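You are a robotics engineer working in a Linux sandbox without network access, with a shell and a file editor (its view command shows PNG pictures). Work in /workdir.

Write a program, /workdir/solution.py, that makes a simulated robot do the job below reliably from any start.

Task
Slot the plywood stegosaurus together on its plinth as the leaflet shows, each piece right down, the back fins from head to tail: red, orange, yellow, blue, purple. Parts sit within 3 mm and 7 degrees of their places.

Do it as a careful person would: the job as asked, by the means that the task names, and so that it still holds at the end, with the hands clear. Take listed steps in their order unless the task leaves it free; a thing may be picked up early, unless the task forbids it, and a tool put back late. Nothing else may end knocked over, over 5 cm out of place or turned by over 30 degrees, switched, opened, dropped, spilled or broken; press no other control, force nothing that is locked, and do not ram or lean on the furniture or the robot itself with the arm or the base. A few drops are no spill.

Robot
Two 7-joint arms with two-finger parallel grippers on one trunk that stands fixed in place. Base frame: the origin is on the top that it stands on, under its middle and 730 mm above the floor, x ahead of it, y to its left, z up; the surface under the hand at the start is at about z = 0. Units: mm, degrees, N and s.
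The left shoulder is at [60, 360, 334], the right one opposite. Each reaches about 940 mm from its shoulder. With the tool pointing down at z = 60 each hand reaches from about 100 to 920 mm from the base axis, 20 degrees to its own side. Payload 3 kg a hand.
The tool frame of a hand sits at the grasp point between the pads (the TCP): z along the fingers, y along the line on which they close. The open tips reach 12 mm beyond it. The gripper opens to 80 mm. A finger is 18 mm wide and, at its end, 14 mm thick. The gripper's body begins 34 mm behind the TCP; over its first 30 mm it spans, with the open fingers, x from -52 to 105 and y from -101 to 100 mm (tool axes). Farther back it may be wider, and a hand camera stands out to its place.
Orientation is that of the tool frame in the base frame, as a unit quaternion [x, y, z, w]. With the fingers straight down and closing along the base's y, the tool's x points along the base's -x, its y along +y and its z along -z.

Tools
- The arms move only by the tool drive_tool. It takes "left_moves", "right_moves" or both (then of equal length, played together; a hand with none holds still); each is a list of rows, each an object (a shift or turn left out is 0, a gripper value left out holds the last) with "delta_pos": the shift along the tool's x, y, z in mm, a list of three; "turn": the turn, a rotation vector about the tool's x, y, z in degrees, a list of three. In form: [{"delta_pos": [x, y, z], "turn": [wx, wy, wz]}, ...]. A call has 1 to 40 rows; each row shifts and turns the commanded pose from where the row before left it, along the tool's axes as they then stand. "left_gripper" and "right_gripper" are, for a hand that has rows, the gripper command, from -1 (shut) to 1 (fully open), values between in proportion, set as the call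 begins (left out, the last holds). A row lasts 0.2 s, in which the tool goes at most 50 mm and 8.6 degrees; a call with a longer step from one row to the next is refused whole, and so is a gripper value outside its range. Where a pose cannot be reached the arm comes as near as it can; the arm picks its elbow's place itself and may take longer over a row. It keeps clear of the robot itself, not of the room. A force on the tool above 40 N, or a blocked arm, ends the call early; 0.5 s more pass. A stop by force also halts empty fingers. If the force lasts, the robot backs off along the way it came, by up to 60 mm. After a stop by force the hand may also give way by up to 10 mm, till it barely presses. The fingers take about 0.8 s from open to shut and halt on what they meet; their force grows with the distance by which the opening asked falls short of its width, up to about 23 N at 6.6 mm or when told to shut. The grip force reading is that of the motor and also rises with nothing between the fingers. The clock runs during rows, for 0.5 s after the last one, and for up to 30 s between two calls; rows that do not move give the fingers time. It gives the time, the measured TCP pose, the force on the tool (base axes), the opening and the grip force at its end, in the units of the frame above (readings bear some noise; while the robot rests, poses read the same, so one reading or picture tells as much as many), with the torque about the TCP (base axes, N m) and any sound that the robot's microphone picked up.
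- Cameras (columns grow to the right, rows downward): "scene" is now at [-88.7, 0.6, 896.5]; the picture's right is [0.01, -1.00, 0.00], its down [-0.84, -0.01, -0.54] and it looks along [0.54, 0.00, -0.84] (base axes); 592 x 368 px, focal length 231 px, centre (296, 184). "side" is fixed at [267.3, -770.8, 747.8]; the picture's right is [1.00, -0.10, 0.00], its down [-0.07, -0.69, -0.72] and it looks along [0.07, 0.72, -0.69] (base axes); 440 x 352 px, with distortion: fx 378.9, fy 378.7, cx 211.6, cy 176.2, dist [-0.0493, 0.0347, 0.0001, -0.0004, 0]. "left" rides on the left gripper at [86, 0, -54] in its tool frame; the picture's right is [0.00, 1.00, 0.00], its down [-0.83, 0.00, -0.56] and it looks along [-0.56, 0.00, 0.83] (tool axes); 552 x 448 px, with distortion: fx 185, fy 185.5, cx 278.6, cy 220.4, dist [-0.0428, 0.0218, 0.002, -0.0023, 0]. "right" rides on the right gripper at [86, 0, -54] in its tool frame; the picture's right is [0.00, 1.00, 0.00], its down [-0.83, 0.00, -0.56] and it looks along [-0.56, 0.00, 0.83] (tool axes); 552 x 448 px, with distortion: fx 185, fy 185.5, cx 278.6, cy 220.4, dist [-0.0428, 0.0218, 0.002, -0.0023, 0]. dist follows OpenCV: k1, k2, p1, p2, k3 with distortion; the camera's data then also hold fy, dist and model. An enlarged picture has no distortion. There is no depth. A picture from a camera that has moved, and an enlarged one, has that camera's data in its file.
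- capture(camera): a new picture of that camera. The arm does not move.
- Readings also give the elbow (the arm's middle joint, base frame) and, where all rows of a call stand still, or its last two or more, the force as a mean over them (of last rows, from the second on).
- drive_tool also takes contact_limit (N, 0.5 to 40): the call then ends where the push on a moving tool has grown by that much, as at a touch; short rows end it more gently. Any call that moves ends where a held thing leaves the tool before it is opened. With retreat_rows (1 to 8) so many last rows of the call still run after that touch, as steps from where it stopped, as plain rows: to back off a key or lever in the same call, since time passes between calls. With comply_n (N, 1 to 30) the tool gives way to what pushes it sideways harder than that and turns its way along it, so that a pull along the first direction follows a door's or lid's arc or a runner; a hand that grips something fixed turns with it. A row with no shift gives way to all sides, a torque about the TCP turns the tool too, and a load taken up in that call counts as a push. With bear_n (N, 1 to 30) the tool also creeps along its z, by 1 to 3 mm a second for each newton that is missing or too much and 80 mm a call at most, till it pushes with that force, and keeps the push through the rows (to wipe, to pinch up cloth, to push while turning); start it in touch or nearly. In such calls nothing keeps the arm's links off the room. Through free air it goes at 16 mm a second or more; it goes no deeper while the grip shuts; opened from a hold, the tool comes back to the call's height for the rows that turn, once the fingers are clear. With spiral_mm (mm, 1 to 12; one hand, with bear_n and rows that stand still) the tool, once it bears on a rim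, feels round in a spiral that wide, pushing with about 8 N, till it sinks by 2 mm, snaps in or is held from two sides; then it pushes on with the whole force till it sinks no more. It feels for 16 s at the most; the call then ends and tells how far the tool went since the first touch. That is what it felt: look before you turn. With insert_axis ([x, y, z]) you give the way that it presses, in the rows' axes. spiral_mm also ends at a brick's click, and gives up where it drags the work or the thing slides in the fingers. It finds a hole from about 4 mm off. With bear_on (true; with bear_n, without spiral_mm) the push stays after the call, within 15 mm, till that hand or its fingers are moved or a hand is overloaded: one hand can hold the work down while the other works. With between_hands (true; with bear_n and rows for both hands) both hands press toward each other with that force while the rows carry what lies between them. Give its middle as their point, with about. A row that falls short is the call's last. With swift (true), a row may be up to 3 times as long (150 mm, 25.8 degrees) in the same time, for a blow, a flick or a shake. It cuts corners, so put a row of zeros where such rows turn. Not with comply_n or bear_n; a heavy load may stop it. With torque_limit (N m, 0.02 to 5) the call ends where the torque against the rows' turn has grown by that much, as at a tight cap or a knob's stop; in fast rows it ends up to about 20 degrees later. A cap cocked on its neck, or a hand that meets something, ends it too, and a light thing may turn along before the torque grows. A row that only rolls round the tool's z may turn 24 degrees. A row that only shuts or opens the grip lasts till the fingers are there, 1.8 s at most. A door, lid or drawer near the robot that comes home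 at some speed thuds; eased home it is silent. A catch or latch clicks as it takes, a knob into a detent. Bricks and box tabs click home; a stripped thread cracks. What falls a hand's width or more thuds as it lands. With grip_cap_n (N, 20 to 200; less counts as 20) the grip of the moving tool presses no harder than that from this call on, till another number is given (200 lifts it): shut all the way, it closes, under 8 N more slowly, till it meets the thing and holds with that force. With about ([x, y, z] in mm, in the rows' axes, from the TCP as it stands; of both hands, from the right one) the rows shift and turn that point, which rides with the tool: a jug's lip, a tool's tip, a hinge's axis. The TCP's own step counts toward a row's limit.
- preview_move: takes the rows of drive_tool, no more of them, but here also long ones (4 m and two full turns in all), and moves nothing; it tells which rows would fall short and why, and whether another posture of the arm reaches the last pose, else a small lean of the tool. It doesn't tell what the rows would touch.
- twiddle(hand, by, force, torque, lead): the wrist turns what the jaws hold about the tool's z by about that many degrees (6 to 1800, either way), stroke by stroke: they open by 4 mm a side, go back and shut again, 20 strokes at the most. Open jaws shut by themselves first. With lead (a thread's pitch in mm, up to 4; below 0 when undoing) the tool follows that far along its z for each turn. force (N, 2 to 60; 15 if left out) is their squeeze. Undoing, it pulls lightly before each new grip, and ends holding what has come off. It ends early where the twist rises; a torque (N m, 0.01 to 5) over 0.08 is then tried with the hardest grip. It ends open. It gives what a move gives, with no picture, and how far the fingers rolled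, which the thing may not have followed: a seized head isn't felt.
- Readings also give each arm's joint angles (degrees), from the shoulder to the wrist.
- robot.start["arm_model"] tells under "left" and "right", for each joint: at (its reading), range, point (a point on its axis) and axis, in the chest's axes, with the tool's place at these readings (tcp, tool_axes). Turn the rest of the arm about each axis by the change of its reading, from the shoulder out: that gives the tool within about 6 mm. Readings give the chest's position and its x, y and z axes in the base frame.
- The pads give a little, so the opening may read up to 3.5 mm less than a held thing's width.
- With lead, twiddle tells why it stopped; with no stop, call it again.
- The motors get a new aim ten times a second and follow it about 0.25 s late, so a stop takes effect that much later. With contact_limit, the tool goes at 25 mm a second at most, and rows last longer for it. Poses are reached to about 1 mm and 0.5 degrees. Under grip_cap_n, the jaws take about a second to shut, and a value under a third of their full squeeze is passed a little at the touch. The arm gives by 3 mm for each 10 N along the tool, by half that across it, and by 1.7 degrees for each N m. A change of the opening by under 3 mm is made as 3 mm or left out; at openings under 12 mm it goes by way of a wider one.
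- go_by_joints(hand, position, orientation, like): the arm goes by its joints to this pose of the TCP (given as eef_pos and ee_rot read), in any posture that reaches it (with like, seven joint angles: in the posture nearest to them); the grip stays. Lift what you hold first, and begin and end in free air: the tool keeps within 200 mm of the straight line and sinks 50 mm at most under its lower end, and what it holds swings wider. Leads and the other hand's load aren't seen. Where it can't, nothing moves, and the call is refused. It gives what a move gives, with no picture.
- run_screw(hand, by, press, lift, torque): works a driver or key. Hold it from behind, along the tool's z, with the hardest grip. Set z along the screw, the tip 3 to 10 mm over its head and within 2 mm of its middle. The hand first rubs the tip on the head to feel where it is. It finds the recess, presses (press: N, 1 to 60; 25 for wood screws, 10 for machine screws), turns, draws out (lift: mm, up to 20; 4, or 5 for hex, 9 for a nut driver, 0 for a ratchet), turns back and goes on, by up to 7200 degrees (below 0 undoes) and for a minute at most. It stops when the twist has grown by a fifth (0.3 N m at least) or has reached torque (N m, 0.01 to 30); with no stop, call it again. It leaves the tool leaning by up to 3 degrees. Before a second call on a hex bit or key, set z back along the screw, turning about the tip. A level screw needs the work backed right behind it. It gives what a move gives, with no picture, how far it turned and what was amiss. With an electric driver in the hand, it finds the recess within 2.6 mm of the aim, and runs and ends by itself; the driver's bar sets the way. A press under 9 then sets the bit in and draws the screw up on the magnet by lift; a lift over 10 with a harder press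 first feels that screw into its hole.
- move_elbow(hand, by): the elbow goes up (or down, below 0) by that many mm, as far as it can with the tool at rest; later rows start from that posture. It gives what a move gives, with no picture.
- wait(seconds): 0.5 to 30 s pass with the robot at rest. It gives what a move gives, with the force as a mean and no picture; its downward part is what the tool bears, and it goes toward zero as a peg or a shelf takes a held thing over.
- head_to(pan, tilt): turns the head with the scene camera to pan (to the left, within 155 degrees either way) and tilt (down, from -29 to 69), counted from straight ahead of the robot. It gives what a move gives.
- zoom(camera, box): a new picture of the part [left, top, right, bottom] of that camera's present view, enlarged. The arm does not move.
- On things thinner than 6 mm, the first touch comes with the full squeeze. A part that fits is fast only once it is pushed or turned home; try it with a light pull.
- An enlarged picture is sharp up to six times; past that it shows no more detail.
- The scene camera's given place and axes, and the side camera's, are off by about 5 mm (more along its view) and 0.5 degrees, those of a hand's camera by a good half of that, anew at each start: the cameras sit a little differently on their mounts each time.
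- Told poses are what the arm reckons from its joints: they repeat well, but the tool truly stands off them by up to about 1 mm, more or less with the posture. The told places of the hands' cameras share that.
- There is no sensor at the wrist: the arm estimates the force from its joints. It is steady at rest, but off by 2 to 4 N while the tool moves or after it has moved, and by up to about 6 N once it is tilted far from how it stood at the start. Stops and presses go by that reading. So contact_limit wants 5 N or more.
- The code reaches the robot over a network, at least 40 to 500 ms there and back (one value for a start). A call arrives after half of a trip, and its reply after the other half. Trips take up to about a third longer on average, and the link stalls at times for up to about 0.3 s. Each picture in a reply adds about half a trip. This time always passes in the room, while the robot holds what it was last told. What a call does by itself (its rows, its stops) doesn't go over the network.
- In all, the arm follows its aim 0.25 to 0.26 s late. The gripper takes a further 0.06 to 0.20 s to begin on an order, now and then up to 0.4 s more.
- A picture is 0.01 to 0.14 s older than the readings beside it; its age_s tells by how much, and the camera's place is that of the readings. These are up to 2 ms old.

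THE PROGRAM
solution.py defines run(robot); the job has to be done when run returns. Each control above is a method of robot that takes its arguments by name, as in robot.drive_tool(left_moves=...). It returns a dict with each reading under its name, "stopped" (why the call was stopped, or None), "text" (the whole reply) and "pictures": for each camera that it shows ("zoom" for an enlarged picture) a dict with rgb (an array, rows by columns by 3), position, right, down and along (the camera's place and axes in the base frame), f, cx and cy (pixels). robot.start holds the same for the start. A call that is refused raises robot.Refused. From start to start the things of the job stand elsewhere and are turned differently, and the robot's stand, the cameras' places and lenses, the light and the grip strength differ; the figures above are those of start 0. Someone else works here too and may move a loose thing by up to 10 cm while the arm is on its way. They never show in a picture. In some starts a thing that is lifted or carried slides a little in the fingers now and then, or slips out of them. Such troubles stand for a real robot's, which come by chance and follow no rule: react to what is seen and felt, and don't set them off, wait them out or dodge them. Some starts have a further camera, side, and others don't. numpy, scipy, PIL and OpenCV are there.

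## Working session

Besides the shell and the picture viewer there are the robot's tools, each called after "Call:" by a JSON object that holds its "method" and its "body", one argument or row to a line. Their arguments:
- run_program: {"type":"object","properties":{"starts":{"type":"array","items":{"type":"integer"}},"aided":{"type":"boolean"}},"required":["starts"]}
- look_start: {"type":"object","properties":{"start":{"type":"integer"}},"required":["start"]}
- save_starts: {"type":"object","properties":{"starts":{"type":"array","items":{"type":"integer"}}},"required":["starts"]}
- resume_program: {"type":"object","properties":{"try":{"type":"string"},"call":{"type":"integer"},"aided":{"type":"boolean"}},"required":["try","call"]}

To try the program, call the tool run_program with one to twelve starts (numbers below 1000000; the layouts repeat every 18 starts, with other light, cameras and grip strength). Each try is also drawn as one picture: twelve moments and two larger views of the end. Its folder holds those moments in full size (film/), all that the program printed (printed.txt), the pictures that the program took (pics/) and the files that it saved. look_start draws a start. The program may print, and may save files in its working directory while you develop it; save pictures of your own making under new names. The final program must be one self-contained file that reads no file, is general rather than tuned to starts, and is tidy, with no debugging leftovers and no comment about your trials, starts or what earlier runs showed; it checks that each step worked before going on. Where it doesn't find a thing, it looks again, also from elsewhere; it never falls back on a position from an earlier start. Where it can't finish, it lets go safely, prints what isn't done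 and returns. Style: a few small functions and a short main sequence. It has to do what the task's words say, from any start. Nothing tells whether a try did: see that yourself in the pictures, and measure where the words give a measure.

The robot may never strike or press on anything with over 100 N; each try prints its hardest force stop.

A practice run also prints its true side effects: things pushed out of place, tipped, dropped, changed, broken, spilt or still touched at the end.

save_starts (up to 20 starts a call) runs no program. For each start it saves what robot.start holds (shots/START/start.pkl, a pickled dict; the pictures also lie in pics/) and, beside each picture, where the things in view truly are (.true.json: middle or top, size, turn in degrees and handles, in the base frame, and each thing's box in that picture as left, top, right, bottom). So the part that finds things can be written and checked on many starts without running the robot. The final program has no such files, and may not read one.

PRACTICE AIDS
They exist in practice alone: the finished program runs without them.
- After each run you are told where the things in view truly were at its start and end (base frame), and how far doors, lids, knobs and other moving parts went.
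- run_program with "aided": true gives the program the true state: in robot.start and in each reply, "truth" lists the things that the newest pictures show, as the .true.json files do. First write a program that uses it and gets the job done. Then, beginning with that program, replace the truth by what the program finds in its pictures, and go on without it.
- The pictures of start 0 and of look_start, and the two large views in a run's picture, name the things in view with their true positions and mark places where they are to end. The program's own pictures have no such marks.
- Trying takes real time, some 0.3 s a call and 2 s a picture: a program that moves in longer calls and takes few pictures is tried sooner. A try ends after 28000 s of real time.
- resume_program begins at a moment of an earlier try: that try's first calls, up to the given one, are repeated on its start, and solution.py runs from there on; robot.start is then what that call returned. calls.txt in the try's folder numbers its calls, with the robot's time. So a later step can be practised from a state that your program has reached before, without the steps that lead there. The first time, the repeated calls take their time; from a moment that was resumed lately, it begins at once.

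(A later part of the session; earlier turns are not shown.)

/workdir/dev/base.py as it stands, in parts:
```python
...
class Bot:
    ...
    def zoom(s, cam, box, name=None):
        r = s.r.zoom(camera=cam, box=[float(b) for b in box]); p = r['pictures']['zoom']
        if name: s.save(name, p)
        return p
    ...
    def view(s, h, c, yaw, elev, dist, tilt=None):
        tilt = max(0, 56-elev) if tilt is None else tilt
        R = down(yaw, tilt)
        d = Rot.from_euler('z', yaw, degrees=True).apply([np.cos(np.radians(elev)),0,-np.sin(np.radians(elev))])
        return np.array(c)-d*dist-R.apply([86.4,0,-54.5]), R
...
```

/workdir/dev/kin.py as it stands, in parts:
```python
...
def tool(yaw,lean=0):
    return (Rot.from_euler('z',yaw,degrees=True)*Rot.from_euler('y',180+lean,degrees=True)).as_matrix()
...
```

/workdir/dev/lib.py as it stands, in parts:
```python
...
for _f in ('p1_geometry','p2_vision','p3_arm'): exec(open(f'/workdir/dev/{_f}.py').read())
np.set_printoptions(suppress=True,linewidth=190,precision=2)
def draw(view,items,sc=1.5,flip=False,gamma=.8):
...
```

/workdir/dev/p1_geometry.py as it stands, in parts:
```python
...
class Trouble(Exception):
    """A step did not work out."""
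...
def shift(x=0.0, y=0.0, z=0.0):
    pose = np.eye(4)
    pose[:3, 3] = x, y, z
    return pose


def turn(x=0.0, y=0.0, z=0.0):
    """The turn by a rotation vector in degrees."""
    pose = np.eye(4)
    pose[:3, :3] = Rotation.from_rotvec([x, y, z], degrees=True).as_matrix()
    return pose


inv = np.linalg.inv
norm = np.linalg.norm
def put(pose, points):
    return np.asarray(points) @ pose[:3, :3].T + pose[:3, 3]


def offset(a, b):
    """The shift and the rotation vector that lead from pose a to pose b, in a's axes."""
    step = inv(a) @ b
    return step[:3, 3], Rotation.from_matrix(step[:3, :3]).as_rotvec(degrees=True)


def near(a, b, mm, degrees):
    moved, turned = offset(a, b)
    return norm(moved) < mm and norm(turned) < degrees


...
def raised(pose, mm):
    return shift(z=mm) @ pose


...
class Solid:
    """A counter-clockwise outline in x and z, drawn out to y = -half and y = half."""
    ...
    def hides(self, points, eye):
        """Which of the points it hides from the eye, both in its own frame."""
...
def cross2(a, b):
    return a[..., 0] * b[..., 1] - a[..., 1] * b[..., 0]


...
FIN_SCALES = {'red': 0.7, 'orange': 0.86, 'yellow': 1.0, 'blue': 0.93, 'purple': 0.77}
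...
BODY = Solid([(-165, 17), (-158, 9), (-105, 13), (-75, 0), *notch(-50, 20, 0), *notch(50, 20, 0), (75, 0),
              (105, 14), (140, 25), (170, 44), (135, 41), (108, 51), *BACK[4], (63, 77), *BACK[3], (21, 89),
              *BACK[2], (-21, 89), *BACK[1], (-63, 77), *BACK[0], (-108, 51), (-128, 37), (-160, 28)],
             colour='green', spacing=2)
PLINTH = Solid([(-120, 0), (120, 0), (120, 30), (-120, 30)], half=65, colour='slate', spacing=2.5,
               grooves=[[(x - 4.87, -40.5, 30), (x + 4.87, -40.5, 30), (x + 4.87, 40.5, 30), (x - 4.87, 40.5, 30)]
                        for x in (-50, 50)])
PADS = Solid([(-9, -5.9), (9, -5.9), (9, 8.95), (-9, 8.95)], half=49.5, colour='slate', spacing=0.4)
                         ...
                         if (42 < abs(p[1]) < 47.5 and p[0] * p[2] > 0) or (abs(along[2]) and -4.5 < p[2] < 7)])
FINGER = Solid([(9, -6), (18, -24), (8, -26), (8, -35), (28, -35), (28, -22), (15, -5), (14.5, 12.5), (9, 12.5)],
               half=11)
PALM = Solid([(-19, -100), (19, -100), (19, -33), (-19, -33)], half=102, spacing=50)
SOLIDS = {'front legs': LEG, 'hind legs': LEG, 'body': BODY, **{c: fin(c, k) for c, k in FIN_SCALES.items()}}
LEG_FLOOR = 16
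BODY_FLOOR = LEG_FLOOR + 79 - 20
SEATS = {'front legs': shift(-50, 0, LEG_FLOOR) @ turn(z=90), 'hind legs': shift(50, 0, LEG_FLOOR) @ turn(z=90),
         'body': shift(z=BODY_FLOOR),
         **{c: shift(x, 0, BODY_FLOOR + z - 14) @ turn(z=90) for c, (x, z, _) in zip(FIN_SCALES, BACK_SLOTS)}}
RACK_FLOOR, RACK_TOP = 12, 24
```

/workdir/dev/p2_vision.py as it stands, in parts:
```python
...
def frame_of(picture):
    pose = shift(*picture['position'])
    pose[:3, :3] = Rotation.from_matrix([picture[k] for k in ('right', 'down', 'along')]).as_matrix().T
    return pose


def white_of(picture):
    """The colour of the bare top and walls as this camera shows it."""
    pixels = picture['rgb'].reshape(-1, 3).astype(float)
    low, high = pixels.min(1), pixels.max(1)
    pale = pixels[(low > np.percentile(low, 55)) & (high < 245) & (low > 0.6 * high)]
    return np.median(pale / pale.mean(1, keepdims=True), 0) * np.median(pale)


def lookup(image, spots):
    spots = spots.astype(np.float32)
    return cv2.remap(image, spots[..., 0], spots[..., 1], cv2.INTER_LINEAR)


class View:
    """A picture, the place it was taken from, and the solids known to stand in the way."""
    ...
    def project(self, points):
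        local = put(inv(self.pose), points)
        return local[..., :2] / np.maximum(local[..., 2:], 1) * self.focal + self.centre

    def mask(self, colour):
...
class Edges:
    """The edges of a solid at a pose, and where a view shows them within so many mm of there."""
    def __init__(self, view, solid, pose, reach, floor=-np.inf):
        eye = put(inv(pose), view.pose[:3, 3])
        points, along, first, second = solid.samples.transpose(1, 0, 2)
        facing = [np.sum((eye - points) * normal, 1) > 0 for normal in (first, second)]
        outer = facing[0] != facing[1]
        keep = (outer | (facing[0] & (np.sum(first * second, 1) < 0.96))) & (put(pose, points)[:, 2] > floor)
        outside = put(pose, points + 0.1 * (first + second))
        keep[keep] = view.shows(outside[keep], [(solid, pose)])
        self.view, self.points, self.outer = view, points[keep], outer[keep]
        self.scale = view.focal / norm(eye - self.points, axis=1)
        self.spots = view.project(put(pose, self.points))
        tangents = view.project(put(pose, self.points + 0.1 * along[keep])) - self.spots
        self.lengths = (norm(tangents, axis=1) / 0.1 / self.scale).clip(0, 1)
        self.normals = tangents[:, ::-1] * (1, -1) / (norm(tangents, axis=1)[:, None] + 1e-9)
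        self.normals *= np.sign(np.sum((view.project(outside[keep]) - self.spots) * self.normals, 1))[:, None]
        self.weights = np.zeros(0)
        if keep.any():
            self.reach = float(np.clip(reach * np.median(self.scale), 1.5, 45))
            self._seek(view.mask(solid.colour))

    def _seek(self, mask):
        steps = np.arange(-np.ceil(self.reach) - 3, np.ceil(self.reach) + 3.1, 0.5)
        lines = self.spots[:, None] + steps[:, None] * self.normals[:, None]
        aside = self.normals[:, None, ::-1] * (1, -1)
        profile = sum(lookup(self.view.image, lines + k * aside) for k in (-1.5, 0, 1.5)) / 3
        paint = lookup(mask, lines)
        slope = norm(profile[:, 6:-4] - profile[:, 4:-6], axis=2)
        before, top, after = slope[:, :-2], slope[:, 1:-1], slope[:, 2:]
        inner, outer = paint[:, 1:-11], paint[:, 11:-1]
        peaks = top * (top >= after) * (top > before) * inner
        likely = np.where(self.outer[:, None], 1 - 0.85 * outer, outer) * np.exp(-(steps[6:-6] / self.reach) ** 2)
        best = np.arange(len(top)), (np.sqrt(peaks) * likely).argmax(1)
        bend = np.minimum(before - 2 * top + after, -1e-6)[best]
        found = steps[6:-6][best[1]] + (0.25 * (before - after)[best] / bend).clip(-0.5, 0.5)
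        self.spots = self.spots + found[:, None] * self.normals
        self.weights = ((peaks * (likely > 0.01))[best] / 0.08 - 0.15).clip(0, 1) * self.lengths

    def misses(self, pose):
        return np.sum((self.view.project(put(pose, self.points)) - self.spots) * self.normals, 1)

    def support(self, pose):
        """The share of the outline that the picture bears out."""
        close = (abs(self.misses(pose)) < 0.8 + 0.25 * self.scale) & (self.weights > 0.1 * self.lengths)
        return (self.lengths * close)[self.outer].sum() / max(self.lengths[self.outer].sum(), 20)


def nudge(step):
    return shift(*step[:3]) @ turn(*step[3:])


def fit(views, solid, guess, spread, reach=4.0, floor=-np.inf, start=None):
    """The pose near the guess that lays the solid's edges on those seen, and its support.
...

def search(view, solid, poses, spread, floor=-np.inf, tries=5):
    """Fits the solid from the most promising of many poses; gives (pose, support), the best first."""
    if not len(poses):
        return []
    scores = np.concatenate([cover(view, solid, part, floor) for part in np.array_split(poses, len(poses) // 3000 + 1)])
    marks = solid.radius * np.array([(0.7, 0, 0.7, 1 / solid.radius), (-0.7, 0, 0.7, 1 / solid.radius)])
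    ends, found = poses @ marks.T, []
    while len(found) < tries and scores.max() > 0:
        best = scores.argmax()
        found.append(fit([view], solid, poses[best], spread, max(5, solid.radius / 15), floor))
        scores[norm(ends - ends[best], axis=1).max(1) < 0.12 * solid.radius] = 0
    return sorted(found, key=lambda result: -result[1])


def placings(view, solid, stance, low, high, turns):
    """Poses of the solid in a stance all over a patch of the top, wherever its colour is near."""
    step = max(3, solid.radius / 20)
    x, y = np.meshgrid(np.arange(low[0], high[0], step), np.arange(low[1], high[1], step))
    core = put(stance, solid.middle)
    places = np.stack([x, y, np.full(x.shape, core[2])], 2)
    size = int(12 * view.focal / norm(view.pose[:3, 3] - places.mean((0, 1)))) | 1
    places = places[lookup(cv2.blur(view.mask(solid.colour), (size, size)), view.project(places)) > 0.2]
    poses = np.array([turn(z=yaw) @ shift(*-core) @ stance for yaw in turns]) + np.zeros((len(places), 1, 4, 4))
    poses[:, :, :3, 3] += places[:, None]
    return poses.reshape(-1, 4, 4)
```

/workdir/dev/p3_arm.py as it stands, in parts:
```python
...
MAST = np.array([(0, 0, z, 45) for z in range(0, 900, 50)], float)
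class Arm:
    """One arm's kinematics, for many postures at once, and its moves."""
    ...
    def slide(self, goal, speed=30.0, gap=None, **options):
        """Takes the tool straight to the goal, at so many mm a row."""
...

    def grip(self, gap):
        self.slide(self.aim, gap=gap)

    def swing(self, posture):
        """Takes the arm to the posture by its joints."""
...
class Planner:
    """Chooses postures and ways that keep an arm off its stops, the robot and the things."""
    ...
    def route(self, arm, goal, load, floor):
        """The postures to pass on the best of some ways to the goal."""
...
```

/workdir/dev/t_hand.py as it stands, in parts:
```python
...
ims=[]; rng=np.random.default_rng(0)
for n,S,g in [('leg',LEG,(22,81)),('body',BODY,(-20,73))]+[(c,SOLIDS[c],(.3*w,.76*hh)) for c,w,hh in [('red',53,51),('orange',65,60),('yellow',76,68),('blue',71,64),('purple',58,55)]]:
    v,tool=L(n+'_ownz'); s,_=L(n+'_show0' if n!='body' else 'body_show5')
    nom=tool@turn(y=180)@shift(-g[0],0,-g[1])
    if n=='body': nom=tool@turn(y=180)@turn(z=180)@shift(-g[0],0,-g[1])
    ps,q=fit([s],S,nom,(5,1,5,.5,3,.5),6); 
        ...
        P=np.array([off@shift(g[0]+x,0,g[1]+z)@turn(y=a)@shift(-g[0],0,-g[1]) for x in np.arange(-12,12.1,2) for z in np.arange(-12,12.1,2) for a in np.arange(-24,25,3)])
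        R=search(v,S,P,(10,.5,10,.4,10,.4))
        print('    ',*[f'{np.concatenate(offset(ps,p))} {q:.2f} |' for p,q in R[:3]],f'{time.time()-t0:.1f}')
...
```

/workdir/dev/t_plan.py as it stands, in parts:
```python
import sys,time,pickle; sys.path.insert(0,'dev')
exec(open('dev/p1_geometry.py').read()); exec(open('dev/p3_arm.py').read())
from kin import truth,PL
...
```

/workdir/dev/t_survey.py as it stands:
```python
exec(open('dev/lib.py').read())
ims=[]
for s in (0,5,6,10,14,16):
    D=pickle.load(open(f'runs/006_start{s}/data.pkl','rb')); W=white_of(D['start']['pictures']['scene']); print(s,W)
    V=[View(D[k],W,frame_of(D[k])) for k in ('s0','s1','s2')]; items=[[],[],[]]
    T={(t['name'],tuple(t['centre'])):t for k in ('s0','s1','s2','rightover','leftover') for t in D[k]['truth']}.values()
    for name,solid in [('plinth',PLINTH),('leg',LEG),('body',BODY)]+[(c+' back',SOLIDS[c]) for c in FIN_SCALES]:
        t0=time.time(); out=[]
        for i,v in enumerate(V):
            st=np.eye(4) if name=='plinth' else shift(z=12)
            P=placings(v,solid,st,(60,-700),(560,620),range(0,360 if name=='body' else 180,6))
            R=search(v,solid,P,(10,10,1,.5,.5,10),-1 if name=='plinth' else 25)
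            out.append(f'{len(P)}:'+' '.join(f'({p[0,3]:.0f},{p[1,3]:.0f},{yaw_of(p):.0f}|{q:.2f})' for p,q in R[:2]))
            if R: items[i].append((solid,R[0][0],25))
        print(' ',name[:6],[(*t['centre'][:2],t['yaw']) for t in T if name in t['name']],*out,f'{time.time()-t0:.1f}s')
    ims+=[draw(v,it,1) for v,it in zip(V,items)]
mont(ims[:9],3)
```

View /workdir/pics/m.png

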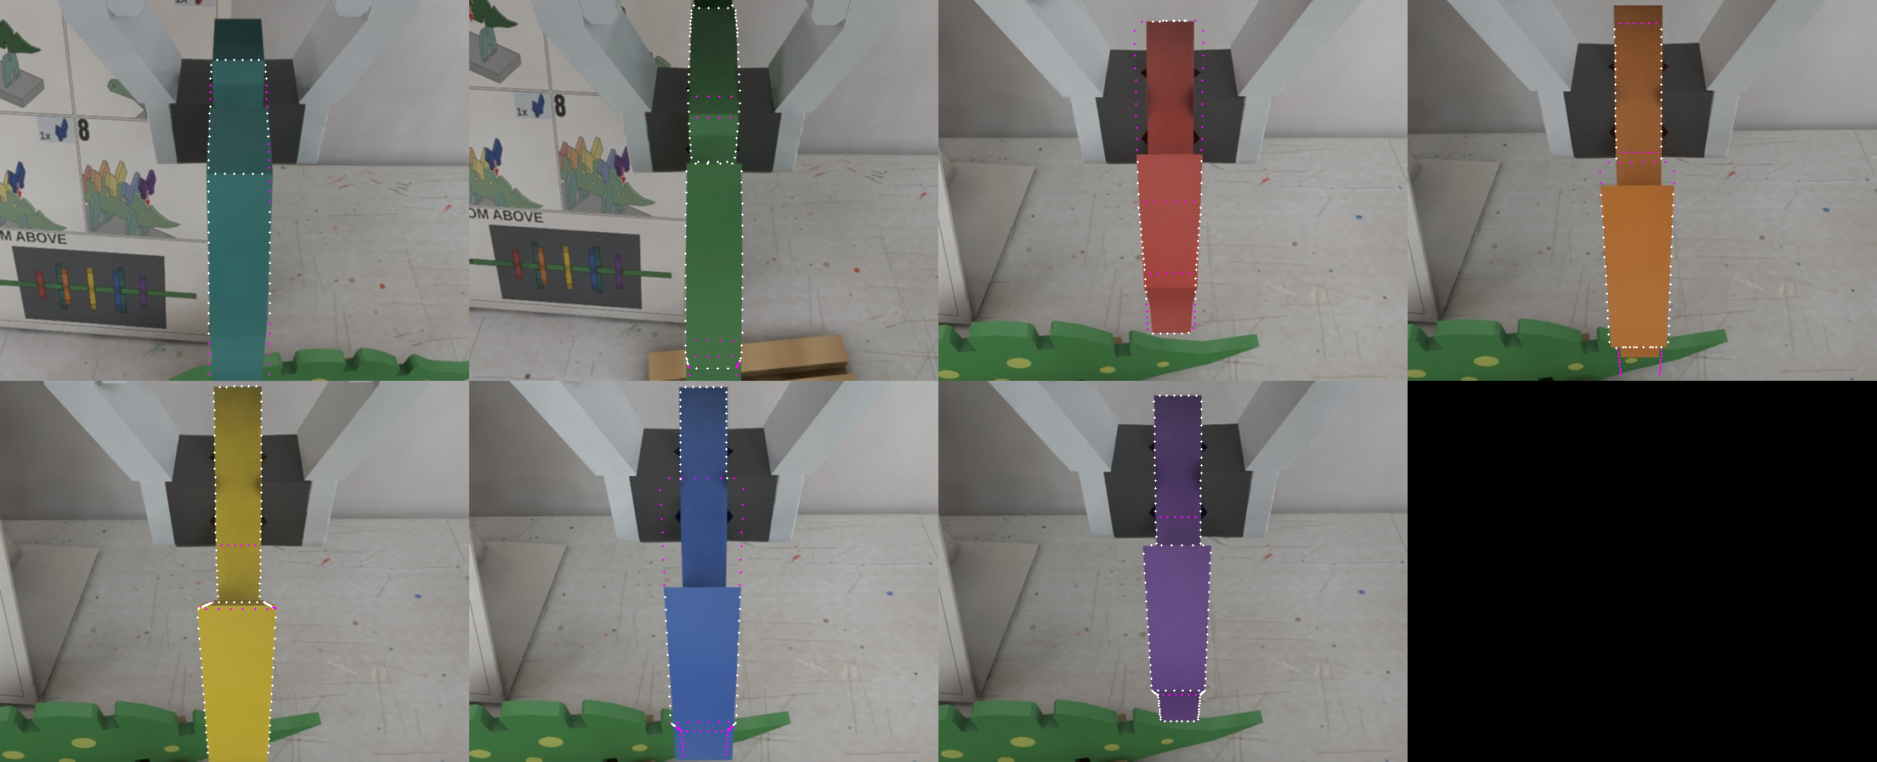

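```bash
cd /workdir; python - <<'E'
s=open('dev/p2_vision.py').read()
a=s.index("def search("); b=s.index("def placings(")
s=s[:a]+'''def band(view, solid, poses, floor):
    """The same for a solid seen edge-on: how well its width, row by row, is that of the coloured band."""
    rows = np.arange(3, view.size[1] - 3, 5)
    local = inv(poses) @ view.pose
    across = (inv(view.pose) @ poses[0])[:3, 1]
    down = (rows - view.centre[1]) / view.focal
    rays = np.c_[-(across[1] * down + across[2]) / across[0], down, np.ones(len(rows))]
    columns = (rays[:, :1] + np.linspace(-0.16, 0.16, 321)) * view.focal + view.centre[0]
    seen = lookup(view.mask(solid.colour), np.stack([columns, rows[:, None] + 0 * columns], 2)).sum(1) / 1000
    flat = (rays @ local[:, :3, :3].transpose(0, 2, 1))[:, :, None, ::2].astype(np.float32)
    to_corner = (solid.outline - local[:, None, None, 0:3:2, 3]).astype(np.float32)
    scale = cross2(flat, solid.sides.astype(np.float32)) + 1e-9
    depth, on_side = cross2(to_corner, solid.sides) / scale, cross2(to_corner, flat) / scale
    width = 2 * solid.half / np.where((on_side >= 0) & (on_side < 1) & (depth > 0), depth, np.inf).min(2)
    return np.sum(1 / (1 + abs(width - seen) / 0.01), 1)


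def search(view, solid, poses, spread, floor=-np.inf, rate=cover):
    """Fits the solid from the most promising of many poses; gives (pose, support), the best first."""
    if not len(poses):
        return []
    scores = np.concatenate([rate(view, solid, part, floor) for part in np.array_split(poses, len(poses) // 500 + 1)])
    marks = solid.radius * np.array([(0.7, 0, 0.7, 1 / solid.radius), (-0.7, 0, 0.7, 1 / solid.radius)])
    ends, found = poses @ marks.T, []
    while len(found) < 6 and scores.max() > 0:
        best = scores.argmax()
        found.append(fit([view], solid, poses[best], spread, max(4, solid.radius / 15), floor))
        scores[norm(ends - ends[best], axis=1).max(1) < 0.12 * solid.radius] = 0
    return sorted(found, key=lambda result: -result[1])


'''+s[b:]
a=s.index("    def support("); b=s.index("def nudge(")
s=s[:a]+'''    def support(self, pose):
        """The share of the outline that the picture bears out, in the direction where that is least."""
        close = (abs(self.misses(pose)) < 0.8 + 0.25 * self.scale) & (self.weights > 0.1 * self.lengths)
        angles = np.radians(np.arange(0, 180, 10))
        shares = (self.normals @ [np.cos(angles), np.sin(angles)]) ** 2 * (self.lengths * self.outer)[:, None]
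        return (close @ shares / np.maximum(shares.sum(0), 4)).min()


'''+s[b:]
open('dev/p2_vision.py','w').write(s)
s=open('dev/t_hand.py').read()
s=s.replace("(10,.5,10,.4,10,.4))","(10,.5,10,.4,10,.4),rate=band)").replace("@turn(z=180)@shift(-g[0],0,-g[1])","@shift(-g[0],0,-g[1])").replace("BODY,(-20,73)","BODY,(20,73)").replace("    if n=='body': nom=tool@turn(y=180)","    if n=='body': nom=tool@turn(y=180)@turn(z=FL)").replace("ims=[];","FL=int(sys.argv[1]); ims=[];").replace("(20,73)","(-20,73)")
open('dev/t_hand.py','w').write(s)
E
python dev/t_hand.py 0
```

```text
leg show [-0.56  0.32  0.94  0.19  0.04 -0.15] 0.86
     [-6.54 -0.25  0.87 -0.13  6.32  0.18] 0.90 | [-12.81  -0.31   3.21  -0.15  12.48   0.11] 0.84 | [-26.33  -0.31  10.61  -0.14  27.04   0.03] 0.65 | 0.2
     [-12.81  -0.31   3.21  -0.15  12.48   0.11] 0.84 | [ 22.37  -0.41   3.04  -0.07 -19.27  -0.17] 0.63 | [ 0.4  -0.25 -0.48 -0.14 -0.    0.22] 0.59 | 0.2
     [-12.81  -0.32   3.21  -0.15  12.48   0.11] 0.84 | [-26.27  -0.31  10.6   -0.14  27.01   0.03] 0.67 | [ 0.39 -0.25 -0.48 -0.14  0.    0.22] 0.59 | 0.2
body show [-3.49  0.24  0.91  0.12  0.21 -0.17] 0.95
     [ 0.42 -0.21 -0.41 -0.12 -0.01  0.22] 1.00 | [ 0.43 -0.19 -0.41 -0.11 -0.01  0.22] 0.98 | [-5.86  0.01 -7.43 -0.21 11.95  0.53] 0.65 | 0.3
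     [ 0.43 -0.21 -0.41 -0.12 -0.02  0.22] 1.00 | [ 5.7  -0.15  1.15 -0.11  2.16  0.24] 0.82 | [-5.87  0.01 -7.43 -0.21 11.96  0.53] 0.65 | 0.3
     [ 0.43 -0.21 -0.41 -0.12 -0.02  0.22] 1.00 | [ 0.5  -0.23 -0.4  -0.13 -0.05  0.22] 1.00 | [-5.83  0.01 -7.43 -0.21 11.95  0.53] 0.66 | 0.3
red show [ 1.78 -2.14  1.92  0.12  0.36 -0.01] 0.75
     [-1.87  2.16 -0.92 -0.16  0.01 -0.14] 1.00 | [-1.87  2.16 -0.92 -0.16  0.01 -0.14] 1.00 | [-1.87  2.16 -0.92 -0.16  0.01 -0.14] 1.00 | 0.2
     [-1.87  2.16 -0.92 -0.16  0.01 -0.14] 1.00 | [-1.87  2.16 -0.92 -0.16  0.01 -0.14] 1.00 | [-1.87  2.16 -0.92 -0.16  0.01 -0.14] 1.00 | 0.1
     [-1.87  2.16 -0.92 -0.16  0.01 -0.14] 1.00 | [-1.87  2.16 -0.92 -0.16  0.01 -0.14] 1.00 | [-1.87  2.16 -0.92 -0.16  0.01 -0.14] 1.00 | 0.1
orange show [ 1.37 -1.89  1.67  0.24  0.09  0.03] 0.76
     [-1.89  1.93 -0.94 -0.27  0.03 -0.18] 1.00 | [-1.89  1.93 -0.94 -0.27  0.03 -0.18] 1.00 | [-1.91  1.93 -0.65 -0.28 -0.15 -0.18] 1.00 | 0.2
     [-1.91  1.93 -0.64 -0.28 -0.15 -0.18] 1.00 | [-1.89  1.93 -0.94 -0.27  0.03 -0.18] 1.00 | [-1.91  1.93 -0.64 -0.28 -0.16 -0.18] 1.00 | 0.1
     [-1.91  1.93 -0.64 -0.28 -0.15 -0.18] 1.00 | [-1.89  1.93 -0.94 -0.27  0.03 -0.18] 1.00 | [-1.89  1.93 -0.93 -0.28  0.03 -0.18] 1.00 | 0.2
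yellow show [ 2.24 -1.27  1.68 -0.    0.03  0.14] 0.73
     [-2.46  1.31 -0.9  -0.04  0.12 -0.31] 0.99 | [-2.47  1.31 -0.9  -0.04  0.13 -0.3 ] 0.99 | [-2.47  1.3  -0.9  -0.05  0.12 -0.31] 0.99 | 0.2
     [-2.45  1.31 -0.9  -0.04  0.12 -0.3 ] 0.99 | [-2.47  1.3  -0.9  -0.05  0.12 -0.31] 0.99 | [-2.47  1.3  -0.9  -0.05  0.12 -0.31] 0.99 | 0.2
     [-2.47  1.3  -0.9  -0.05  0.12 -0.31] 0.99 | [-2.46  1.31 -0.9  -0.04  0.12 -0.3 ] 0.99 | [-2.47  1.3  -0.89 -0.05  0.12 -0.31] 0.99 | 0.1
blue show [ 1.11 -1.49  1.7   0.19  0.39 -0.07] 0.82
     [-2.04  1.53 -0.72 -0.24 -0.2  -0.08] 1.00 | [-2.36  1.53 -0.92 -0.24  0.12 -0.08] 1.00 | [-2.36  1.52 -0.91 -0.25  0.11 -0.08] 1.00 | 0.2
     [-2.36  1.52 -0.91 -0.25  0.12 -0.08] 1.00 | [-2.35  1.52 -0.91 -0.25  0.11 -0.08] 1.00 | [-2.38  1.53 -0.93 -0.24  0.14 -0.08] 1.00 | 0.1
     [-2.38  1.52 -0.93 -0.25  0.14 -0.08] 1.00 | [-2.36  1.52 -0.91 -0.25  0.11 -0.08] 1.00 | [-2.03  1.53 -0.71 -0.24 -0.22 -0.08] 1.00 | 0.2
purple show [ 1.38 -1.49  1.43  0.21  0.61 -0.07] 0.8
     [-2.02  1.49 -1.02 -0.27 -0.01 -0.08] 1.00 | [-2.02  1.49 -1.02 -0.27 -0.01 -0.09] 1.00 | [-2.02  1.49 -1.02 -0.27 -0.01 -0.09] 1.00 | 0.2
     [-2.02  1.49 -1.02 -0.27 -0.01 -0.09] 1.00 | [-2.02  1.49 -1.02 -0.28 -0.01 -0.09] 1.00 | [-2.02  1.49 -1.02 -0.27 -0.01 -0.09] 1.00 | 0.2
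     [-2.02  1.49 -1.02 -0.27 -0.01 -0.09] 1.00 | [-2.02  1.49 -1.02 -0.27 -0.01 -0.09] 1.00 | [-2.02  1.49 -1.02 -0.27 -0.01 -0.09] 1.00 | 0.2
```

```bash
cd /workdir; python - <<'E'
s=open('dev/p2_vision.py').read()
s=s.replace("""        self.view, self.points, self.outer = view, points[keep], outer[keep]
""","""        behind = eye + 4 * (points + 0.4 * (first + second) - eye)[keep]
        self.view, self.points, self.outer = view, points[keep], outer[keep] & ~solid.hides(behind, eye)
""")
s=s.replace("""        self.spots = self.spots + found""","""        self.credit = 1 - 0.5 * outer[best]
        self.spots = self.spots + found""")
s=s.replace("(close @ shares /","(close * self.credit @ shares /")
s+='''

class Camera:
    """Takes enlarged pictures of chosen places, from the head or from a hand."""

    def __init__(self, robot, name, arm=None):
        self.robot, self.name, self.arm = robot, name, arm
        self.lens = robot.start['pictures'][name]
        self.white = white_of(self.lens)
        self.told = self.mount = inv(self.carrier()) @ frame_of(self.lens)

    def carrier(self):
        return self.arm.pose if self.arm else np.eye(4)

    def look(self, points=None, blockers=()):
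        """A view of the points, or of everything."""
        size = np.array(self.lens['rgb'].shape[1::-1])
        low, high = 0 * size, size
        if points is not None:
            local = put(inv(self.carrier() @ self.mount), np.reshape(points, (-1, 3)))
            spots = local[:, :2] / np.maximum(local[:, 2:], 10) * self.lens['f'] + (self.lens['cx'], self.lens['cy'])
            low, high = (spots.min(0) - 10).clip(0, size - 60), (spots.max(0) + 10).clip(60, size)
        picture = self.robot.zoom(camera=self.name, box=[int(v) for v in (*low, *high)])['pictures']['zoom']
        if self.arm:
            self.arm.pose = frame_of(picture) @ inv(self.told)
            fingers = [(FINGER, self.arm.pose @ turn(z=a) @ shift(self.arm.gap / 2)) for a in (90, -90)]
            blockers = [*blockers, *fingers, (PALM, self.arm.pose)]
        else:
            self.mount = frame_of(picture)
        return View(picture, self.white, self.carrier() @ self.mount, blockers)

    def calibrate(self):
        """Finds how the camera truly sits on the hand from how it shows the pads of the open fingers."""
        view = self.look(put(self.arm.pose, PADS.corners))
        view.blockers = []
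        pads, support = fit([view], PADS, self.arm.pose, (3, 3, 3, 0.3, 0.05, 0.3), reach=6)
        if support > 0.6:
            self.mount = inv(pads) @ view.pose
        return support > 0.6
'''
open('dev/p2_vision.py','w').write(s)
s=open('dev/p1_geometry.py').read()
a=s.index("FINGER = "); b=s.index("PALM = ")
s=s[:a]+"FINGER = Solid([(0.3, -7), (8, -36), (30, -36), (30, -22), (16, -4), (16, 13), (0.3, 13)], half=10, spacing=50)\n"+s[b:]
s=s.replace("LEG_FLOOR = 16","LEG_FLOOR = 15")
open('dev/p1_geometry.py','w').write(s)
E
python dev/t_hand.py 0 | cut -c1-130 | head -12; sed -i 's/range(0,360 if name==.body. else 180,6)/range(0,360 if name=="body" else 180,6)/' dev/t_survey.py; python dev/t_survey.py | grep -E "plinth|leg|body" | cut -c1-230
```

```text
leg show [-0.56  0.32  0.94  0.19  0.04 -0.15] 0.86
     [ 0.44 -0.26 -0.49 -0.15 -0.02  0.22] 1.00 | [ 0.42 -0.25 -0.48 -0.15 -0.01  0.22] 1.00 | [-6.54 -0.25  0.87 -0.13  6.32  0.1
     [ 0.4  -0.25 -0.48 -0.14 -0.    0.22] 1.00 | [ 0.42 -0.26 -0.48 -0.15 -0.01  0.22] 1.00 | [-12.79  -0.31   3.2   -0.15  12.47
     [ 0.42 -0.26 -0.48 -0.15 -0.01  0.22] 1.00 | [ 0.39 -0.25 -0.48 -0.14  0.    0.22] 1.00 | [-12.81  -0.32   3.21  -0.15  12.48
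body show [-3.49  0.24  0.91  0.11  0.21 -0.17] 0.94
     [  8.64  -0.35  10.16   0.07 -14.84  -0.08] 0.04 | [ 2.26 -0.19 -0.91 -0.05  6.49  0.14] 0.02 | [-5.95  0.02 -7.4  -0.2  12.0
     [-5.86  0.01 -7.43 -0.21 11.95  0.53] 0.02 | [-3.14 -0.19 -4.89 -0.09  9.66  0.2 ] 0.01 | [ 0.45 -0.18 -0.39 -0.1  -0.02  0.2
     [-6.    0.01 -7.36 -0.19 12.01  0.51] 0.02 | [-5.88  0.01 -7.41 -0.21 11.97  0.53] 0.02 | [ 0.44 -0.22 -0.41 -0.12 -0.02  0.2
red show [ 1.78 -2.14  1.92  0.12  0.36 -0.01] 0.75
     [-1.87  2.16 -0.92 -0.16  0.01 -0.14] 0.97 | [-1.87  2.16 -0.92 -0.16  0.01 -0.14] 0.97 | [-1.87  2.16 -0.92 -0.16  0.01 -0.1
     [-1.87  2.16 -0.92 -0.16  0.01 -0.14] 0.97 | [-1.87  2.16 -0.92 -0.16  0.01 -0.14] 0.97 | [-1.87  2.16 -0.92 -0.16  0.01 -0.1
     [-1.87  2.16 -0.92 -0.16  0.01 -0.14] 0.97 | [-1.87  2.16 -0.92 -0.16  0.01 -0.14] 0.97 | [-1.87  2.16 -0.92 -0.16  0.01 -0.1
  plinth [(290.0, -50.0, -90.0)] 38310:(283,-65,90|0.81) (283,-65,90|0.81) 36840:(283,-65,90|0.83) (283,-65,90|0.83) 34890:(283,-65,90|0.74) (283,-65,90|0.74) 2.5s
  leg [(231.0, 245.0, 16.0), (246.0, 191.0, 16.0), (238.0, 218.0, -74.0)] 14610:(239,175,16|0.97) (224,228,16|0.96) 15180:(238,174,16|0.97) (239,174,16|0.97) 0: 0.4s
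  body [(426.0, 14.0, -83.0), (426.0, 16.0, 7.0)] 13320:(417,1,-83|0.87) (416,0,97|0.64) 14340:(417,0,-83|0.88) (416,0,97|0.61) 11400:(417,1,-83|0.93) (416,0,97|0.78) 0.8s
  plinth [(290.0, 50.0, -90.0)] 40980:(286,51,90|0.75) (286,51,90|0.68) 37200:(286,51,90|0.74) (286,51,90|0.72) 30660:(286,51,90|0.79) (286,51,90|0.78) 2.3s
  leg [(374.0, 354.0, -13.0), (362.0, 300.0, -13.0), (368.0, 327.0, -103.0)] 28290:(369,356,167|0.96) (369,356,167|0.96) 26160:(369,356,167|0.94) (369,356,167|0.94) 0: 0.6s
  body [(439.0, 36.0, -90.0), (439.0, 39.0, 0.0)] 13860:(435,41,-89|0.98) (434,41,91|0.65) 13560:(435,41,-89|0.98) (434,41,91|0.63) 9960:(435,41,-89|0.97) (435,41,-89|0.97) 0.7s
  plinth [(290.0, -150.0, -90.0)] 37710:(296,-148,90|0.69) (296,-148,90|0.69) 36390:(296,-148,90|0.81) (296,-148,90|0.81) 49860:(296,-148,90|0.82) (296,-148,90|0.82) 2.6s
  leg [(309.0, 113.0, 10.0), (319.0, 58.0, 10.0), (314.0, 86.0, -80.0)] 14280:(327,60,10|1.00) (317,116,10|0.96) 14340:(327,60,10|1.00) (317,116,10|0.96) 6330:(327,60,10|1.00) (326,60,10|1.00) 0.5s
  body [(409.0, -97.0, -90.0), (409.0, -94.0, 0.0)] 12600:(415,-93,-90|0.97) (414,-93,90|0.71) 15060:(415,-93,-90|0.99) (414,-93,90|0.59) 13560:(415,-93,-90|0.97) (414,-93,90|0.62) 0.8s
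  plinth [(290.0, -150.0, -90.0)] 42960:(285,-150,90|0.54) (286,-150,90|0.29) 38520:(287,-150,90|0.64) (287,-150,90|0.64) 34260:(287,-149,91|0.70) (287,-149,91|0.70) 2.4s
  leg [(181.0, 146.0, -30.0), (154.0, 98.0, -30.0), (167.0, 122.0, -120.0)] 19020:(151,96,151|0.97) (178,144,151|0.96) 17130:(150,96,150|1.00) (179,143,151|0.96) 3210:(152,97,141|0.73) (150,95,151|0.64) 0.5s
  body [(431.0, -216.0, -89.0), (431.0, -213.0, 1.0)] 7740:(425,-213,-90|0.96) (419,-168,-81|0.52) 14760:(426,-211,-89|0.91) (425,-211,91|0.61) 13020:(426,-211,-89|0.91) (424,-211,91|0.64) 0.7s
  plinth [(290.0, -50.0, -90.0)] 44790:(289,-57,90|0.64) (289,-57,90|0.64) 39480:(289,-57,90|0.59) (289,-57,90|0.59) 36900:(289,-57,90|0.61) (289,-57,90|0.61) 2.5s
  leg [(213.0, 215.0, 23.0), (235.0, 163.0, 23.0), (224.0, 189.0, -67.0)] 14580:(234,158,23|1.00) (212,209,23|0.89) 14790:(234,157,23|0.98) (212,208,23|0.95) 0: 0.4s
  body [(402.0, -75.0, -91.0), (402.0, -73.0, -1.0)] 13380:(401,-80,-91|0.98) (401,-80,90|0.67) 14580:(401,-80,-91|0.99) (401,-79,89|0.59) 12720:(401,-79,-91|0.97) (400,-79,90|0.62) 0.8s
  plinth [(290.0, 100.0, -90.0)] 43260:(280,106,90|0.75) (280,106,90|0.74) 37110:(280,106,90|0.67) (280,106,90|0.67) 25470:(295,97,82|0.30) (285,100,82|0.23) 2.3s
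  leg [(307.0, 352.0, -10.0), (297.0, 296.0, -10.0), (302.0, 324.0, -100.0)] 27780:(300,359,170|0.97) (300,359,-10|0.97) 11610:(289,303,170|0.92) (289,303,-10|0.91) 0: 0.4s
  body [(429.0, 39.0, -94.0), (429.0, 42.0, -4.0)] 13620:(419,47,-94|0.95) (419,47,86|0.64) 13380:(419,47,-94|0.98) (418,47,86|0.60) 9180:(419,47,-94|0.94) (419,47,-94|0.94) 0.7s
```

```bash
cd /workdir; python - <<'E'
s=open('dev/p2_vision.py').read()
s=s.replace("return (close * self.credit @ shares / np.maximum(shares.sum(0), 4)).min()","return ((close * self.credit @ shares + 2) / (shares.sum(0) + 2)).min() * min(1, close.sum() / 30)")
s=s.replace("def band(view, solid, poses, floor):","def band(view, solid, poses, floor=None):")
s=s.replace("return np.sum(1 / (1 + abs(width - seen) / 0.01), 1)","shown = (width > 0) | (seen > 0)\n    return np.sum(shown / (1 + abs(width - seen) / 0.01), 1) / np.maximum(shown.sum(1), 1)")
open('dev/p2_vision.py','w').write(s)
E
cat > dev/p4_work.py <<'E'

# ---------------------------------------------------------------- the work

AREA = np.array([(70, -720), (560, 640)])
UPRIGHT = (10, 10, 0.7, 1.5, 1.5, 10)
SEATED = (3, 3, 3, 1.5, 1.5, 1.5)
IN_HAND = (10, 0.5, 10, 0.5, 10, 0.5)
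OPEN, CLEAR = 22, 140


def grasp(x, z, lean, side=1):
    """The tool in a piece's frame: at x, z, leaning toward +x, with the camera on top."""
    return shift(x, 0, z) @ turn(y=180 + lean) @ turn(z=90 - 90 * side)


def grasps(name):
    """The ways to hold a piece that leave the hand clear of the others, each with how much it is disliked."""
    if name == 'body':
        return [(grasp(0, 63, 0), 0), (grasp(0, 63, 0, -1), 0)]
    if 'legs' in name:
        return [(grasp(0, 72, 0), 0), (grasp(9, 73, 25), 0.5), (grasp(12, 72, 45), 2)]
    steep = grasp(22, 45, 55)
    if name == 'purple':
        return [(steep, 0)]
    return [(grasp(20, min(44, 14 + 38 * FIN_SCALES[name]), 30), 0), (grasp(18, 40, 0), 1), (steep, 2)]


def both_ways(name, pose):
    return [pose] if name == 'body' else [pose, pose @ turn(z=180)]


def box_round(pose, solid, margin):
    signs = np.array(np.meshgrid((-1, 1), (-1, 1), (-1, 1))).reshape(3, -1).T
    return put(pose, solid.corners).reshape(-1, 1, 3) + margin * signs * (1, 1, 0.2)


def balls_of(solid, pose):
    points = put(pose, solid.patches[::max(1, len(solid.patches) // 24), 0] * (1, 0, 1))
    return np.c_[points, np.full(len(points), 14)]


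class Builder:
    def __init__(self, robot):
        self.robot = robot
        self.arms = {hand: Arm(robot, hand) for hand in ('left', 'right')}
        self.cameras = {hand: Camera(robot, hand, arm) for hand, arm in self.arms.items()}
        self.scene = Camera(robot, 'scene')
        self.planner = Planner(self.arms)
        self.plinth, self.loose, self.seated = None, {}, []
        self.arm, self.held = None, None

    # -- getting about

    def model(self):
        """The plinth and what is seated on it."""
        if self.plinth is None:
            return []
        return [(PLINTH, self.plinth)] + [(SOLIDS[name], self.plinth @ SEATS[name]) for name in self.seated]

    def travel(self, arm, poses):
        """Takes the tool to the first pose, in a posture from which it can follow the others."""
        self.planner.things = np.concatenate([MAST[:1]] + [balls_of(*thing) for thing in self.model()[1:]])
        postures, costs = self.planner.postures(arm, poses)
        if not len(postures):
            raise Trouble(f'the {arm.hand} arm does not reach')
        goal = postures[np.argmin(costs + 0.6 * abs(postures - arm.posture).sum(1))]
        load = balls_of(SOLIDS[self.held[0]], self.held[1])[::2] if self.held and arm is self.arm else ()
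        way, worst = self.planner.route(arm, goal, load, CLEAR - 25)
        log('travel', arm.hand, poses[0][:3, 3], 'cost', costs.min(), 'route', worst, np.degrees(goal))
        gone = np.r_[0, np.cumsum(abs(np.diff(way, axis=0)).max(1))]
        for part in np.linspace(0, 1, int(gone[-1] / 0.7) + 2)[1:]:
            arm.swing(way[np.searchsorted(gone, part * gone[-1] - 1e-9)])
        arm.slide(poses[0])

    def park(self, arm):
        arm.slide(raised(arm.aim, max(0, 240 - arm.aim[2, 3])), gap=80)
        self.travel(arm, [shift(330, arm.side * 620, 340) @ turn(y=180)])

    def use(self, arm):
        if self.arm not in (None, arm):
            self.park(self.arm)
        self.arm = arm

    def look(self, points=None, but=None):
        blockers = [thing for thing in self.model() if thing[0] is not but]
        return self.cameras[self.arm.hand].look(points, blockers)

    # -- finding things

    def standing(self, view, solid, area):
        """The poses at which the view shows such a piece standing in a rack."""
        poses = placings(view, solid, shift(z=RACK_FLOOR), *area, range(0, 360 if solid is BODY else 180, 6))
        found = []
        taken = [pose for other, pose in self.model() if other is solid]
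        for pose, support in search(view, solid, poses, UPRIGHT, RACK_TOP + 1):
            if support > 0.72 and all(norm(pose[:3, 3] - other[:3, 3]) > 30 for other in found + taken):
                log('  seen', solid.colour, six(pose), support)
                found.append(pose)
        return found

    def take_stock(self, view):
        if self.plinth is None:
            poses = placings(view, PLINTH, np.eye(4), *AREA, range(-180, 0, 6))
            for pose, support in search(view, PLINTH, poses, (10, 10, 1, 0.3, 0.3, 5), 2)[:1]:
                log('  plinth', six(pose), support)
                self.plinth = pose if support > 0.52 else None
        for name, solid in SOLIDS.items():
            if name not in self.loose and name not in self.seated:
                others = [pose for other, pose in self.loose.items() if SOLIDS[other] is solid]
                for pose in self.standing(view, solid, AREA):
                    if all(norm(pose[:3, 3] - other[:3, 3]) > 35 for other in others):
                        self.loose.setdefault(name, pose)

    def survey(self, wanted):
        """Looks over the top, from the head and then from the hands, till the plinth and these pieces are found."""
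        def done():
            return self.plinth is not None and all(name in self.loose for name in wanted)

        for middle in (0, 330, -330):
            if not done():
                self.take_stock(self.scene.look([(x, middle + y, 40) for x in AREA[:, 0] for y in (-310, 310)]))
        hands = ('left', 'right') if 'legs' in wanted[0] else ('right', 'left')
        for hand in hands:
            for x, y in ((380, 430), (420, 150)):
                if not done():
                    self.use(self.arms[hand])
                    self.travel(self.arm, [shift(x, self.arm.side * y, 290) @ turn(y=205)])
                    self.take_stock(self.look([(x - 100 + u, self.arm.side * y + v, 40)
                                               for u in (-200, 220) for v in (-260, 260)]))
        if not done():
            raise Trouble('it is nowhere to be seen' if self.plinth is not None else 'the plinth is not to be seen')

    def start(self):
        self.robot.head_to(pan=0, tilt=62)
        self.scene.look()
        for arm in self.arms.values():
            arm.slide(raised(arm.aim, max(0, 370 - arm.aim[2, 3])), gap=80)
        for hand, arm in self.arms.items():
            self.park(arm)
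            ok = self.cameras[hand].calibrate()
            log('calibrated', hand, ok, six(inv(self.cameras[hand].told) @ self.cameras[hand].mount))

    # -- picking

    def hover_height(self, name):
        """How far above its seat a piece is clear of all that is seated."""
        top = max(pose[2, 3] + solid.height for solid, pose in self.model())
        return max(top + 30, CLEAR) - (self.plinth @ SEATS[name])[2, 3]

    def choose(self, name, pose):
        """The arm and the grasp that best reach both the piece and its seat."""
        def cost(arm, base, tool, rise):
            return self.planner.postures(arm, [raised(base @ tool, h) for h in np.linspace(rise, 0, 4)])[1].min(initial=999)

        options = []
        for arm in self.arms.values():
            for tool, dislike in grasps(name):
                seat = min(cost(arm, base, tool, self.hover_height(name)) for base in both_ways(name, self.plinth @ SEATS[name]))
                options += [(seat + cost(arm, base, tool, CLEAR) + dislike + (arm is not self.arm), arm, base, tool)
                            for base in both_ways(name, pose) if seat < 999]
        best = min(options, key=lambda option: option[0], default=[999])
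        if best[0] >= 999:
            raise Trouble('no arm reaches it')
        log('choose', name, best[0], best[1].hand, six(best[2]), six(best[3]))
        return best[1:]

    def approach(self, name):
        """Brings a hand over the piece and measures it; gives the piece's pose and the grasp."""
        solid = SOLIDS[name]
        for _ in range(4):
            if name not in self.loose:
                self.survey([name])
            arm, pose, tool = self.choose(name, self.loose.pop(name))
            self.use(arm)
            above = raised(pose @ tool, CLEAR - 20)
            aside = 45 if (arm.pose[:3, 3] - above[:3, 3]) @ above[:3, 1] > 0 else -45
            self.travel(arm, [above @ shift(y=aside), raised(pose @ tool, 60), pose @ tool])
            area = pose[:2, 3] + [(-140, -140), (140, 140)]
            found = self.standing(self.look(box_round(pose, solid, 40)), solid, area) or self.standing(self.look(), solid, area)
            if not found:
                continue
            seen = min(found, key=lambda other: norm(other[:3, 3] - pose[:3, 3]))
            seen = min(both_ways(name, seen), key=lambda other: norm(offset(pose, other)[1]))
            self.loose[name] = seen
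            if not near(pose, seen, 60, 15):
                continue
            arm.slide(raised(seen @ tool, CLEAR - 20), gap=OPEN)
            arm.slide(raised(seen @ tool, solid.height - tool[2, 3] + 30))
            pose, support = fit([self.look(box_round(seen, solid, 8))], solid, seen, (2, 2, 0.5, 1, 1, 1), 3, RACK_TOP + 1)
            log('  close', six(pose), support, np.concatenate(offset(seen, pose)))
            if support > 0.7:
                return pose, tool
            arm.slide(raised(seen @ tool, CLEAR - 20))
        raise Trouble('it is not where it was seen')

    def pick(self, name):
        pose, tool = self.approach(name)
        arm, goal = self.arm, pose @ tool
        arm.steer(raised(goal, SOLIDS[name].height - tool[2, 3] + 22), 0.6, 0.5)
        if not arm.slide(goal, speed=5, contact_limit=10):
            arm.slide(raised(arm.aim, CLEAR))
            raise Trouble('the fingers met something on the way down')
        arm.grip(0)
        log('  gripped', arm.gap, arm.force, np.concatenate(offset(goal, arm.pose)))
        del self.loose[name]
        self.held = name, inv(tool)
        arm.slide(raised(goal, 20), speed=5)
        arm.slide(raised(goal, CLEAR), speed=20)
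        self.check_hold()

    def check_hold(self):
        """Measures how the piece sits in the fingers."""
        name, hold = self.held
        solid, arm = SOLIDS[name], self.arm
        if not 5 < arm.gap < 12:
            self.held = None
            arm.grip(OPEN)
            raise Trouble('it is not in the fingers')
        view = self.look(box_round(arm.pose @ hold, solid, 10))
        pose, support = fit([view], solid, arm.pose @ hold, IN_HAND, 2)
        match = band(view, solid, pose[None])[0]
        if match < 0.85:
            slides = np.array([shift(x, 0, z) @ turn(y=a) for x in range(-16, 17, 2) for z in range(-16, 17, 2) for a in range(-30, 31, 3)])
            found = search(view, solid, arm.pose @ slides @ hold, IN_HAND, rate=band) + [(pose, support)]
            pose, support = max(found, key=lambda result: band(view, solid, result[0][None])[0])
        log('  hold', np.concatenate(offset(hold, inv(arm.pose) @ pose)), support, match, band(view, solid, pose[None])[0], arm.gap)
        keep(view, [(solid, pose)])
        self.held = name, inv(arm.pose) @ pose
        view.blockers.append((solid, pose))

    # -- placing

    def measure_seat(self, name, reach):
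        """Where the piece has to go, as the carrying hand's camera shows it."""
        base = 'body' if name in FIN_SCALES else None
        solid, place = (BODY, SEATS['body']) if base else (PLINTH, np.eye(4))
        view = self.look(box_round(self.plinth @ place, solid, reach), but=solid)
        view.blockers.append((SOLIDS[name], self.arm.pose @ self.held[1]))
        pose, support = fit([view], solid, self.plinth @ place, (reach, reach, 2, 0.5, 0.5, 2), reach, 2)
        log('  seat', six(pose @ inv(place)), support)
        keep(view, [(solid, pose, 2)])
        if support < 0.5:
            raise Trouble('its seat is not to be seen')
        if not base:
            self.plinth = pose
        return pose @ inv(place) @ SEATS[name]

    def place(self, name):
        arm, rise = self.arm, self.hover_height(name)
        depth = 30 if name in FIN_SCALES else 40 if name == 'body' else 15

        def path(seat):
            return [raised(seat @ inv(self.held[1]), h) for h in np.linspace(rise, 0, 4)]

        seat = min(both_ways(name, self.plinth @ SEATS[name]), key=lambda s: self.planner.postures(arm, path(s))[1].min(initial=999))
        flip = inv(self.plinth @ SEATS[name]) @ seat
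        self.travel(arm, path(seat))
        self.check_hold()
        seat = self.measure_seat(name, 4 if self.seated else 20) @ flip
        arm.slide(raised(seat @ inv(self.held[1]), depth + 8), speed=12)
        self.check_hold()
        seat = self.measure_seat(name, 2) @ flip
        goal = seat @ inv(self.held[1])
        arm.steer(raised(goal, depth + 2), 0.2, 0.15)
        for h in (depth - 3, 3, -1):
            ok = arm.slide(raised(arm.aim, h - (arm.pose[2, 3] - goal[2, 3])), speed=2, contact_limit=8)
            log('  down', h, ok, np.concatenate(offset(seat, arm.pose @ self.held[1])), arm.force, arm.stopped)
            if not ok:
                break
        self.check_hold()
        if arm.pose[2, 3] - goal[2, 3] > 3:
            raise SystemExit
        arm.grip(OPEN)
        self.held = None
        arm.slide(raised(arm.aim, 30), speed=6)
        arm.slide(raised(arm.aim, rise - 30))
        solid = SOLIDS[name]
        view = self.look(box_round(seat, solid, 10))
        pose, support = fit([view], solid, seat, SEATED, 3)
        log('  seated', np.concatenate(offset(seat, pose)), support)
        keep(view, [(solid, pose)])
        self.seated.append(name)


def run(robot):
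    builder = Builder(robot)
    builder.start()
    builder.survey(list(SOLIDS))
    for name in SOLIDS:
        builder.pick(name)
        builder.place(name)
    builder.park(builder.arm)
E
cat > dev/p0_debug.py <<'E'

# DEBUG
import time
np.set_printoptions(suppress=True, linewidth=200, precision=2)
_LOG = open('log.txt', 'w'); _N = [0]
def log(*a):
    print(*[round(float(x), 2) if isinstance(x, (float, np.floating)) else x for x in a], file=_LOG, flush=True)
def six(p): return np.r_[p[:3,3],Rotation.from_matrix(p[:3,:3]).as_euler('xyz',degrees=True)]
def keep(view,items):
    sc=1
    im=np.clip(170*np.clip(view.image,0,9)**.8,0,255).astype(np.uint8)[:448,:,::-1].copy()
    for it in items:
        solid,pose=it[:2]; e=Edges(view,solid,pose,.5,*it[2:])
        if not len(e.weights): continue
        for q,w,m,k in zip(view.project(put(pose,e.points)),e.weights/(e.lengths+1e-9),e.misses(pose),e.scale):
            cv2.circle(im,(int(q[0]+.5),int(q[1]+.5)),1,(255,255,255) if w>.1 and abs(m)<.8+.25*k else (255,0,255),-1)
    _N[0]+=1; cv2.imwrite(f'k{_N[0]:03d}.jpg',im[::-1,::-1]); print(f'      (k{_N[0]})',file=_LOG,flush=True)
E
python - <<'E'
s=open('/workdir/dev/p3_arm.py').read()
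s=s.replace('''    def grip(self, gap):''','''    def steer(self, goal, mm, degrees):
        """Goes to the goal and takes out what the readings still show amiss."""
        self.slide(goal, speed=6)
        for _ in range(6):
            log('    steer', np.concatenate(offset(goal, self.pose)), np.concatenate(offset(goal, self.aim)))
            if near(self.pose, goal, mm, degrees) or self.stopped:
                break
            self.slide(goal @ inv(self.pose) @ self.aim)

    def grip(self, gap):''')
open('/workdir/dev/p3_arm.py','w').write(s)
E
cat > dev/build.sh <<'E'
cd /workdir; cat dev/p1_geometry.py dev/p2_vision.py dev/p3_arm.py dev/p4_work.py dev/p0_debug.py > solution.py; python -c "import ast;ast.parse(open('solution.py').read())"
E
sed -i 's/^np.set_printoptions/def log(*a): pass\nnp.set_printoptions/' dev/lib.py; sh dev/build.sh
```

```text
(no output)
```

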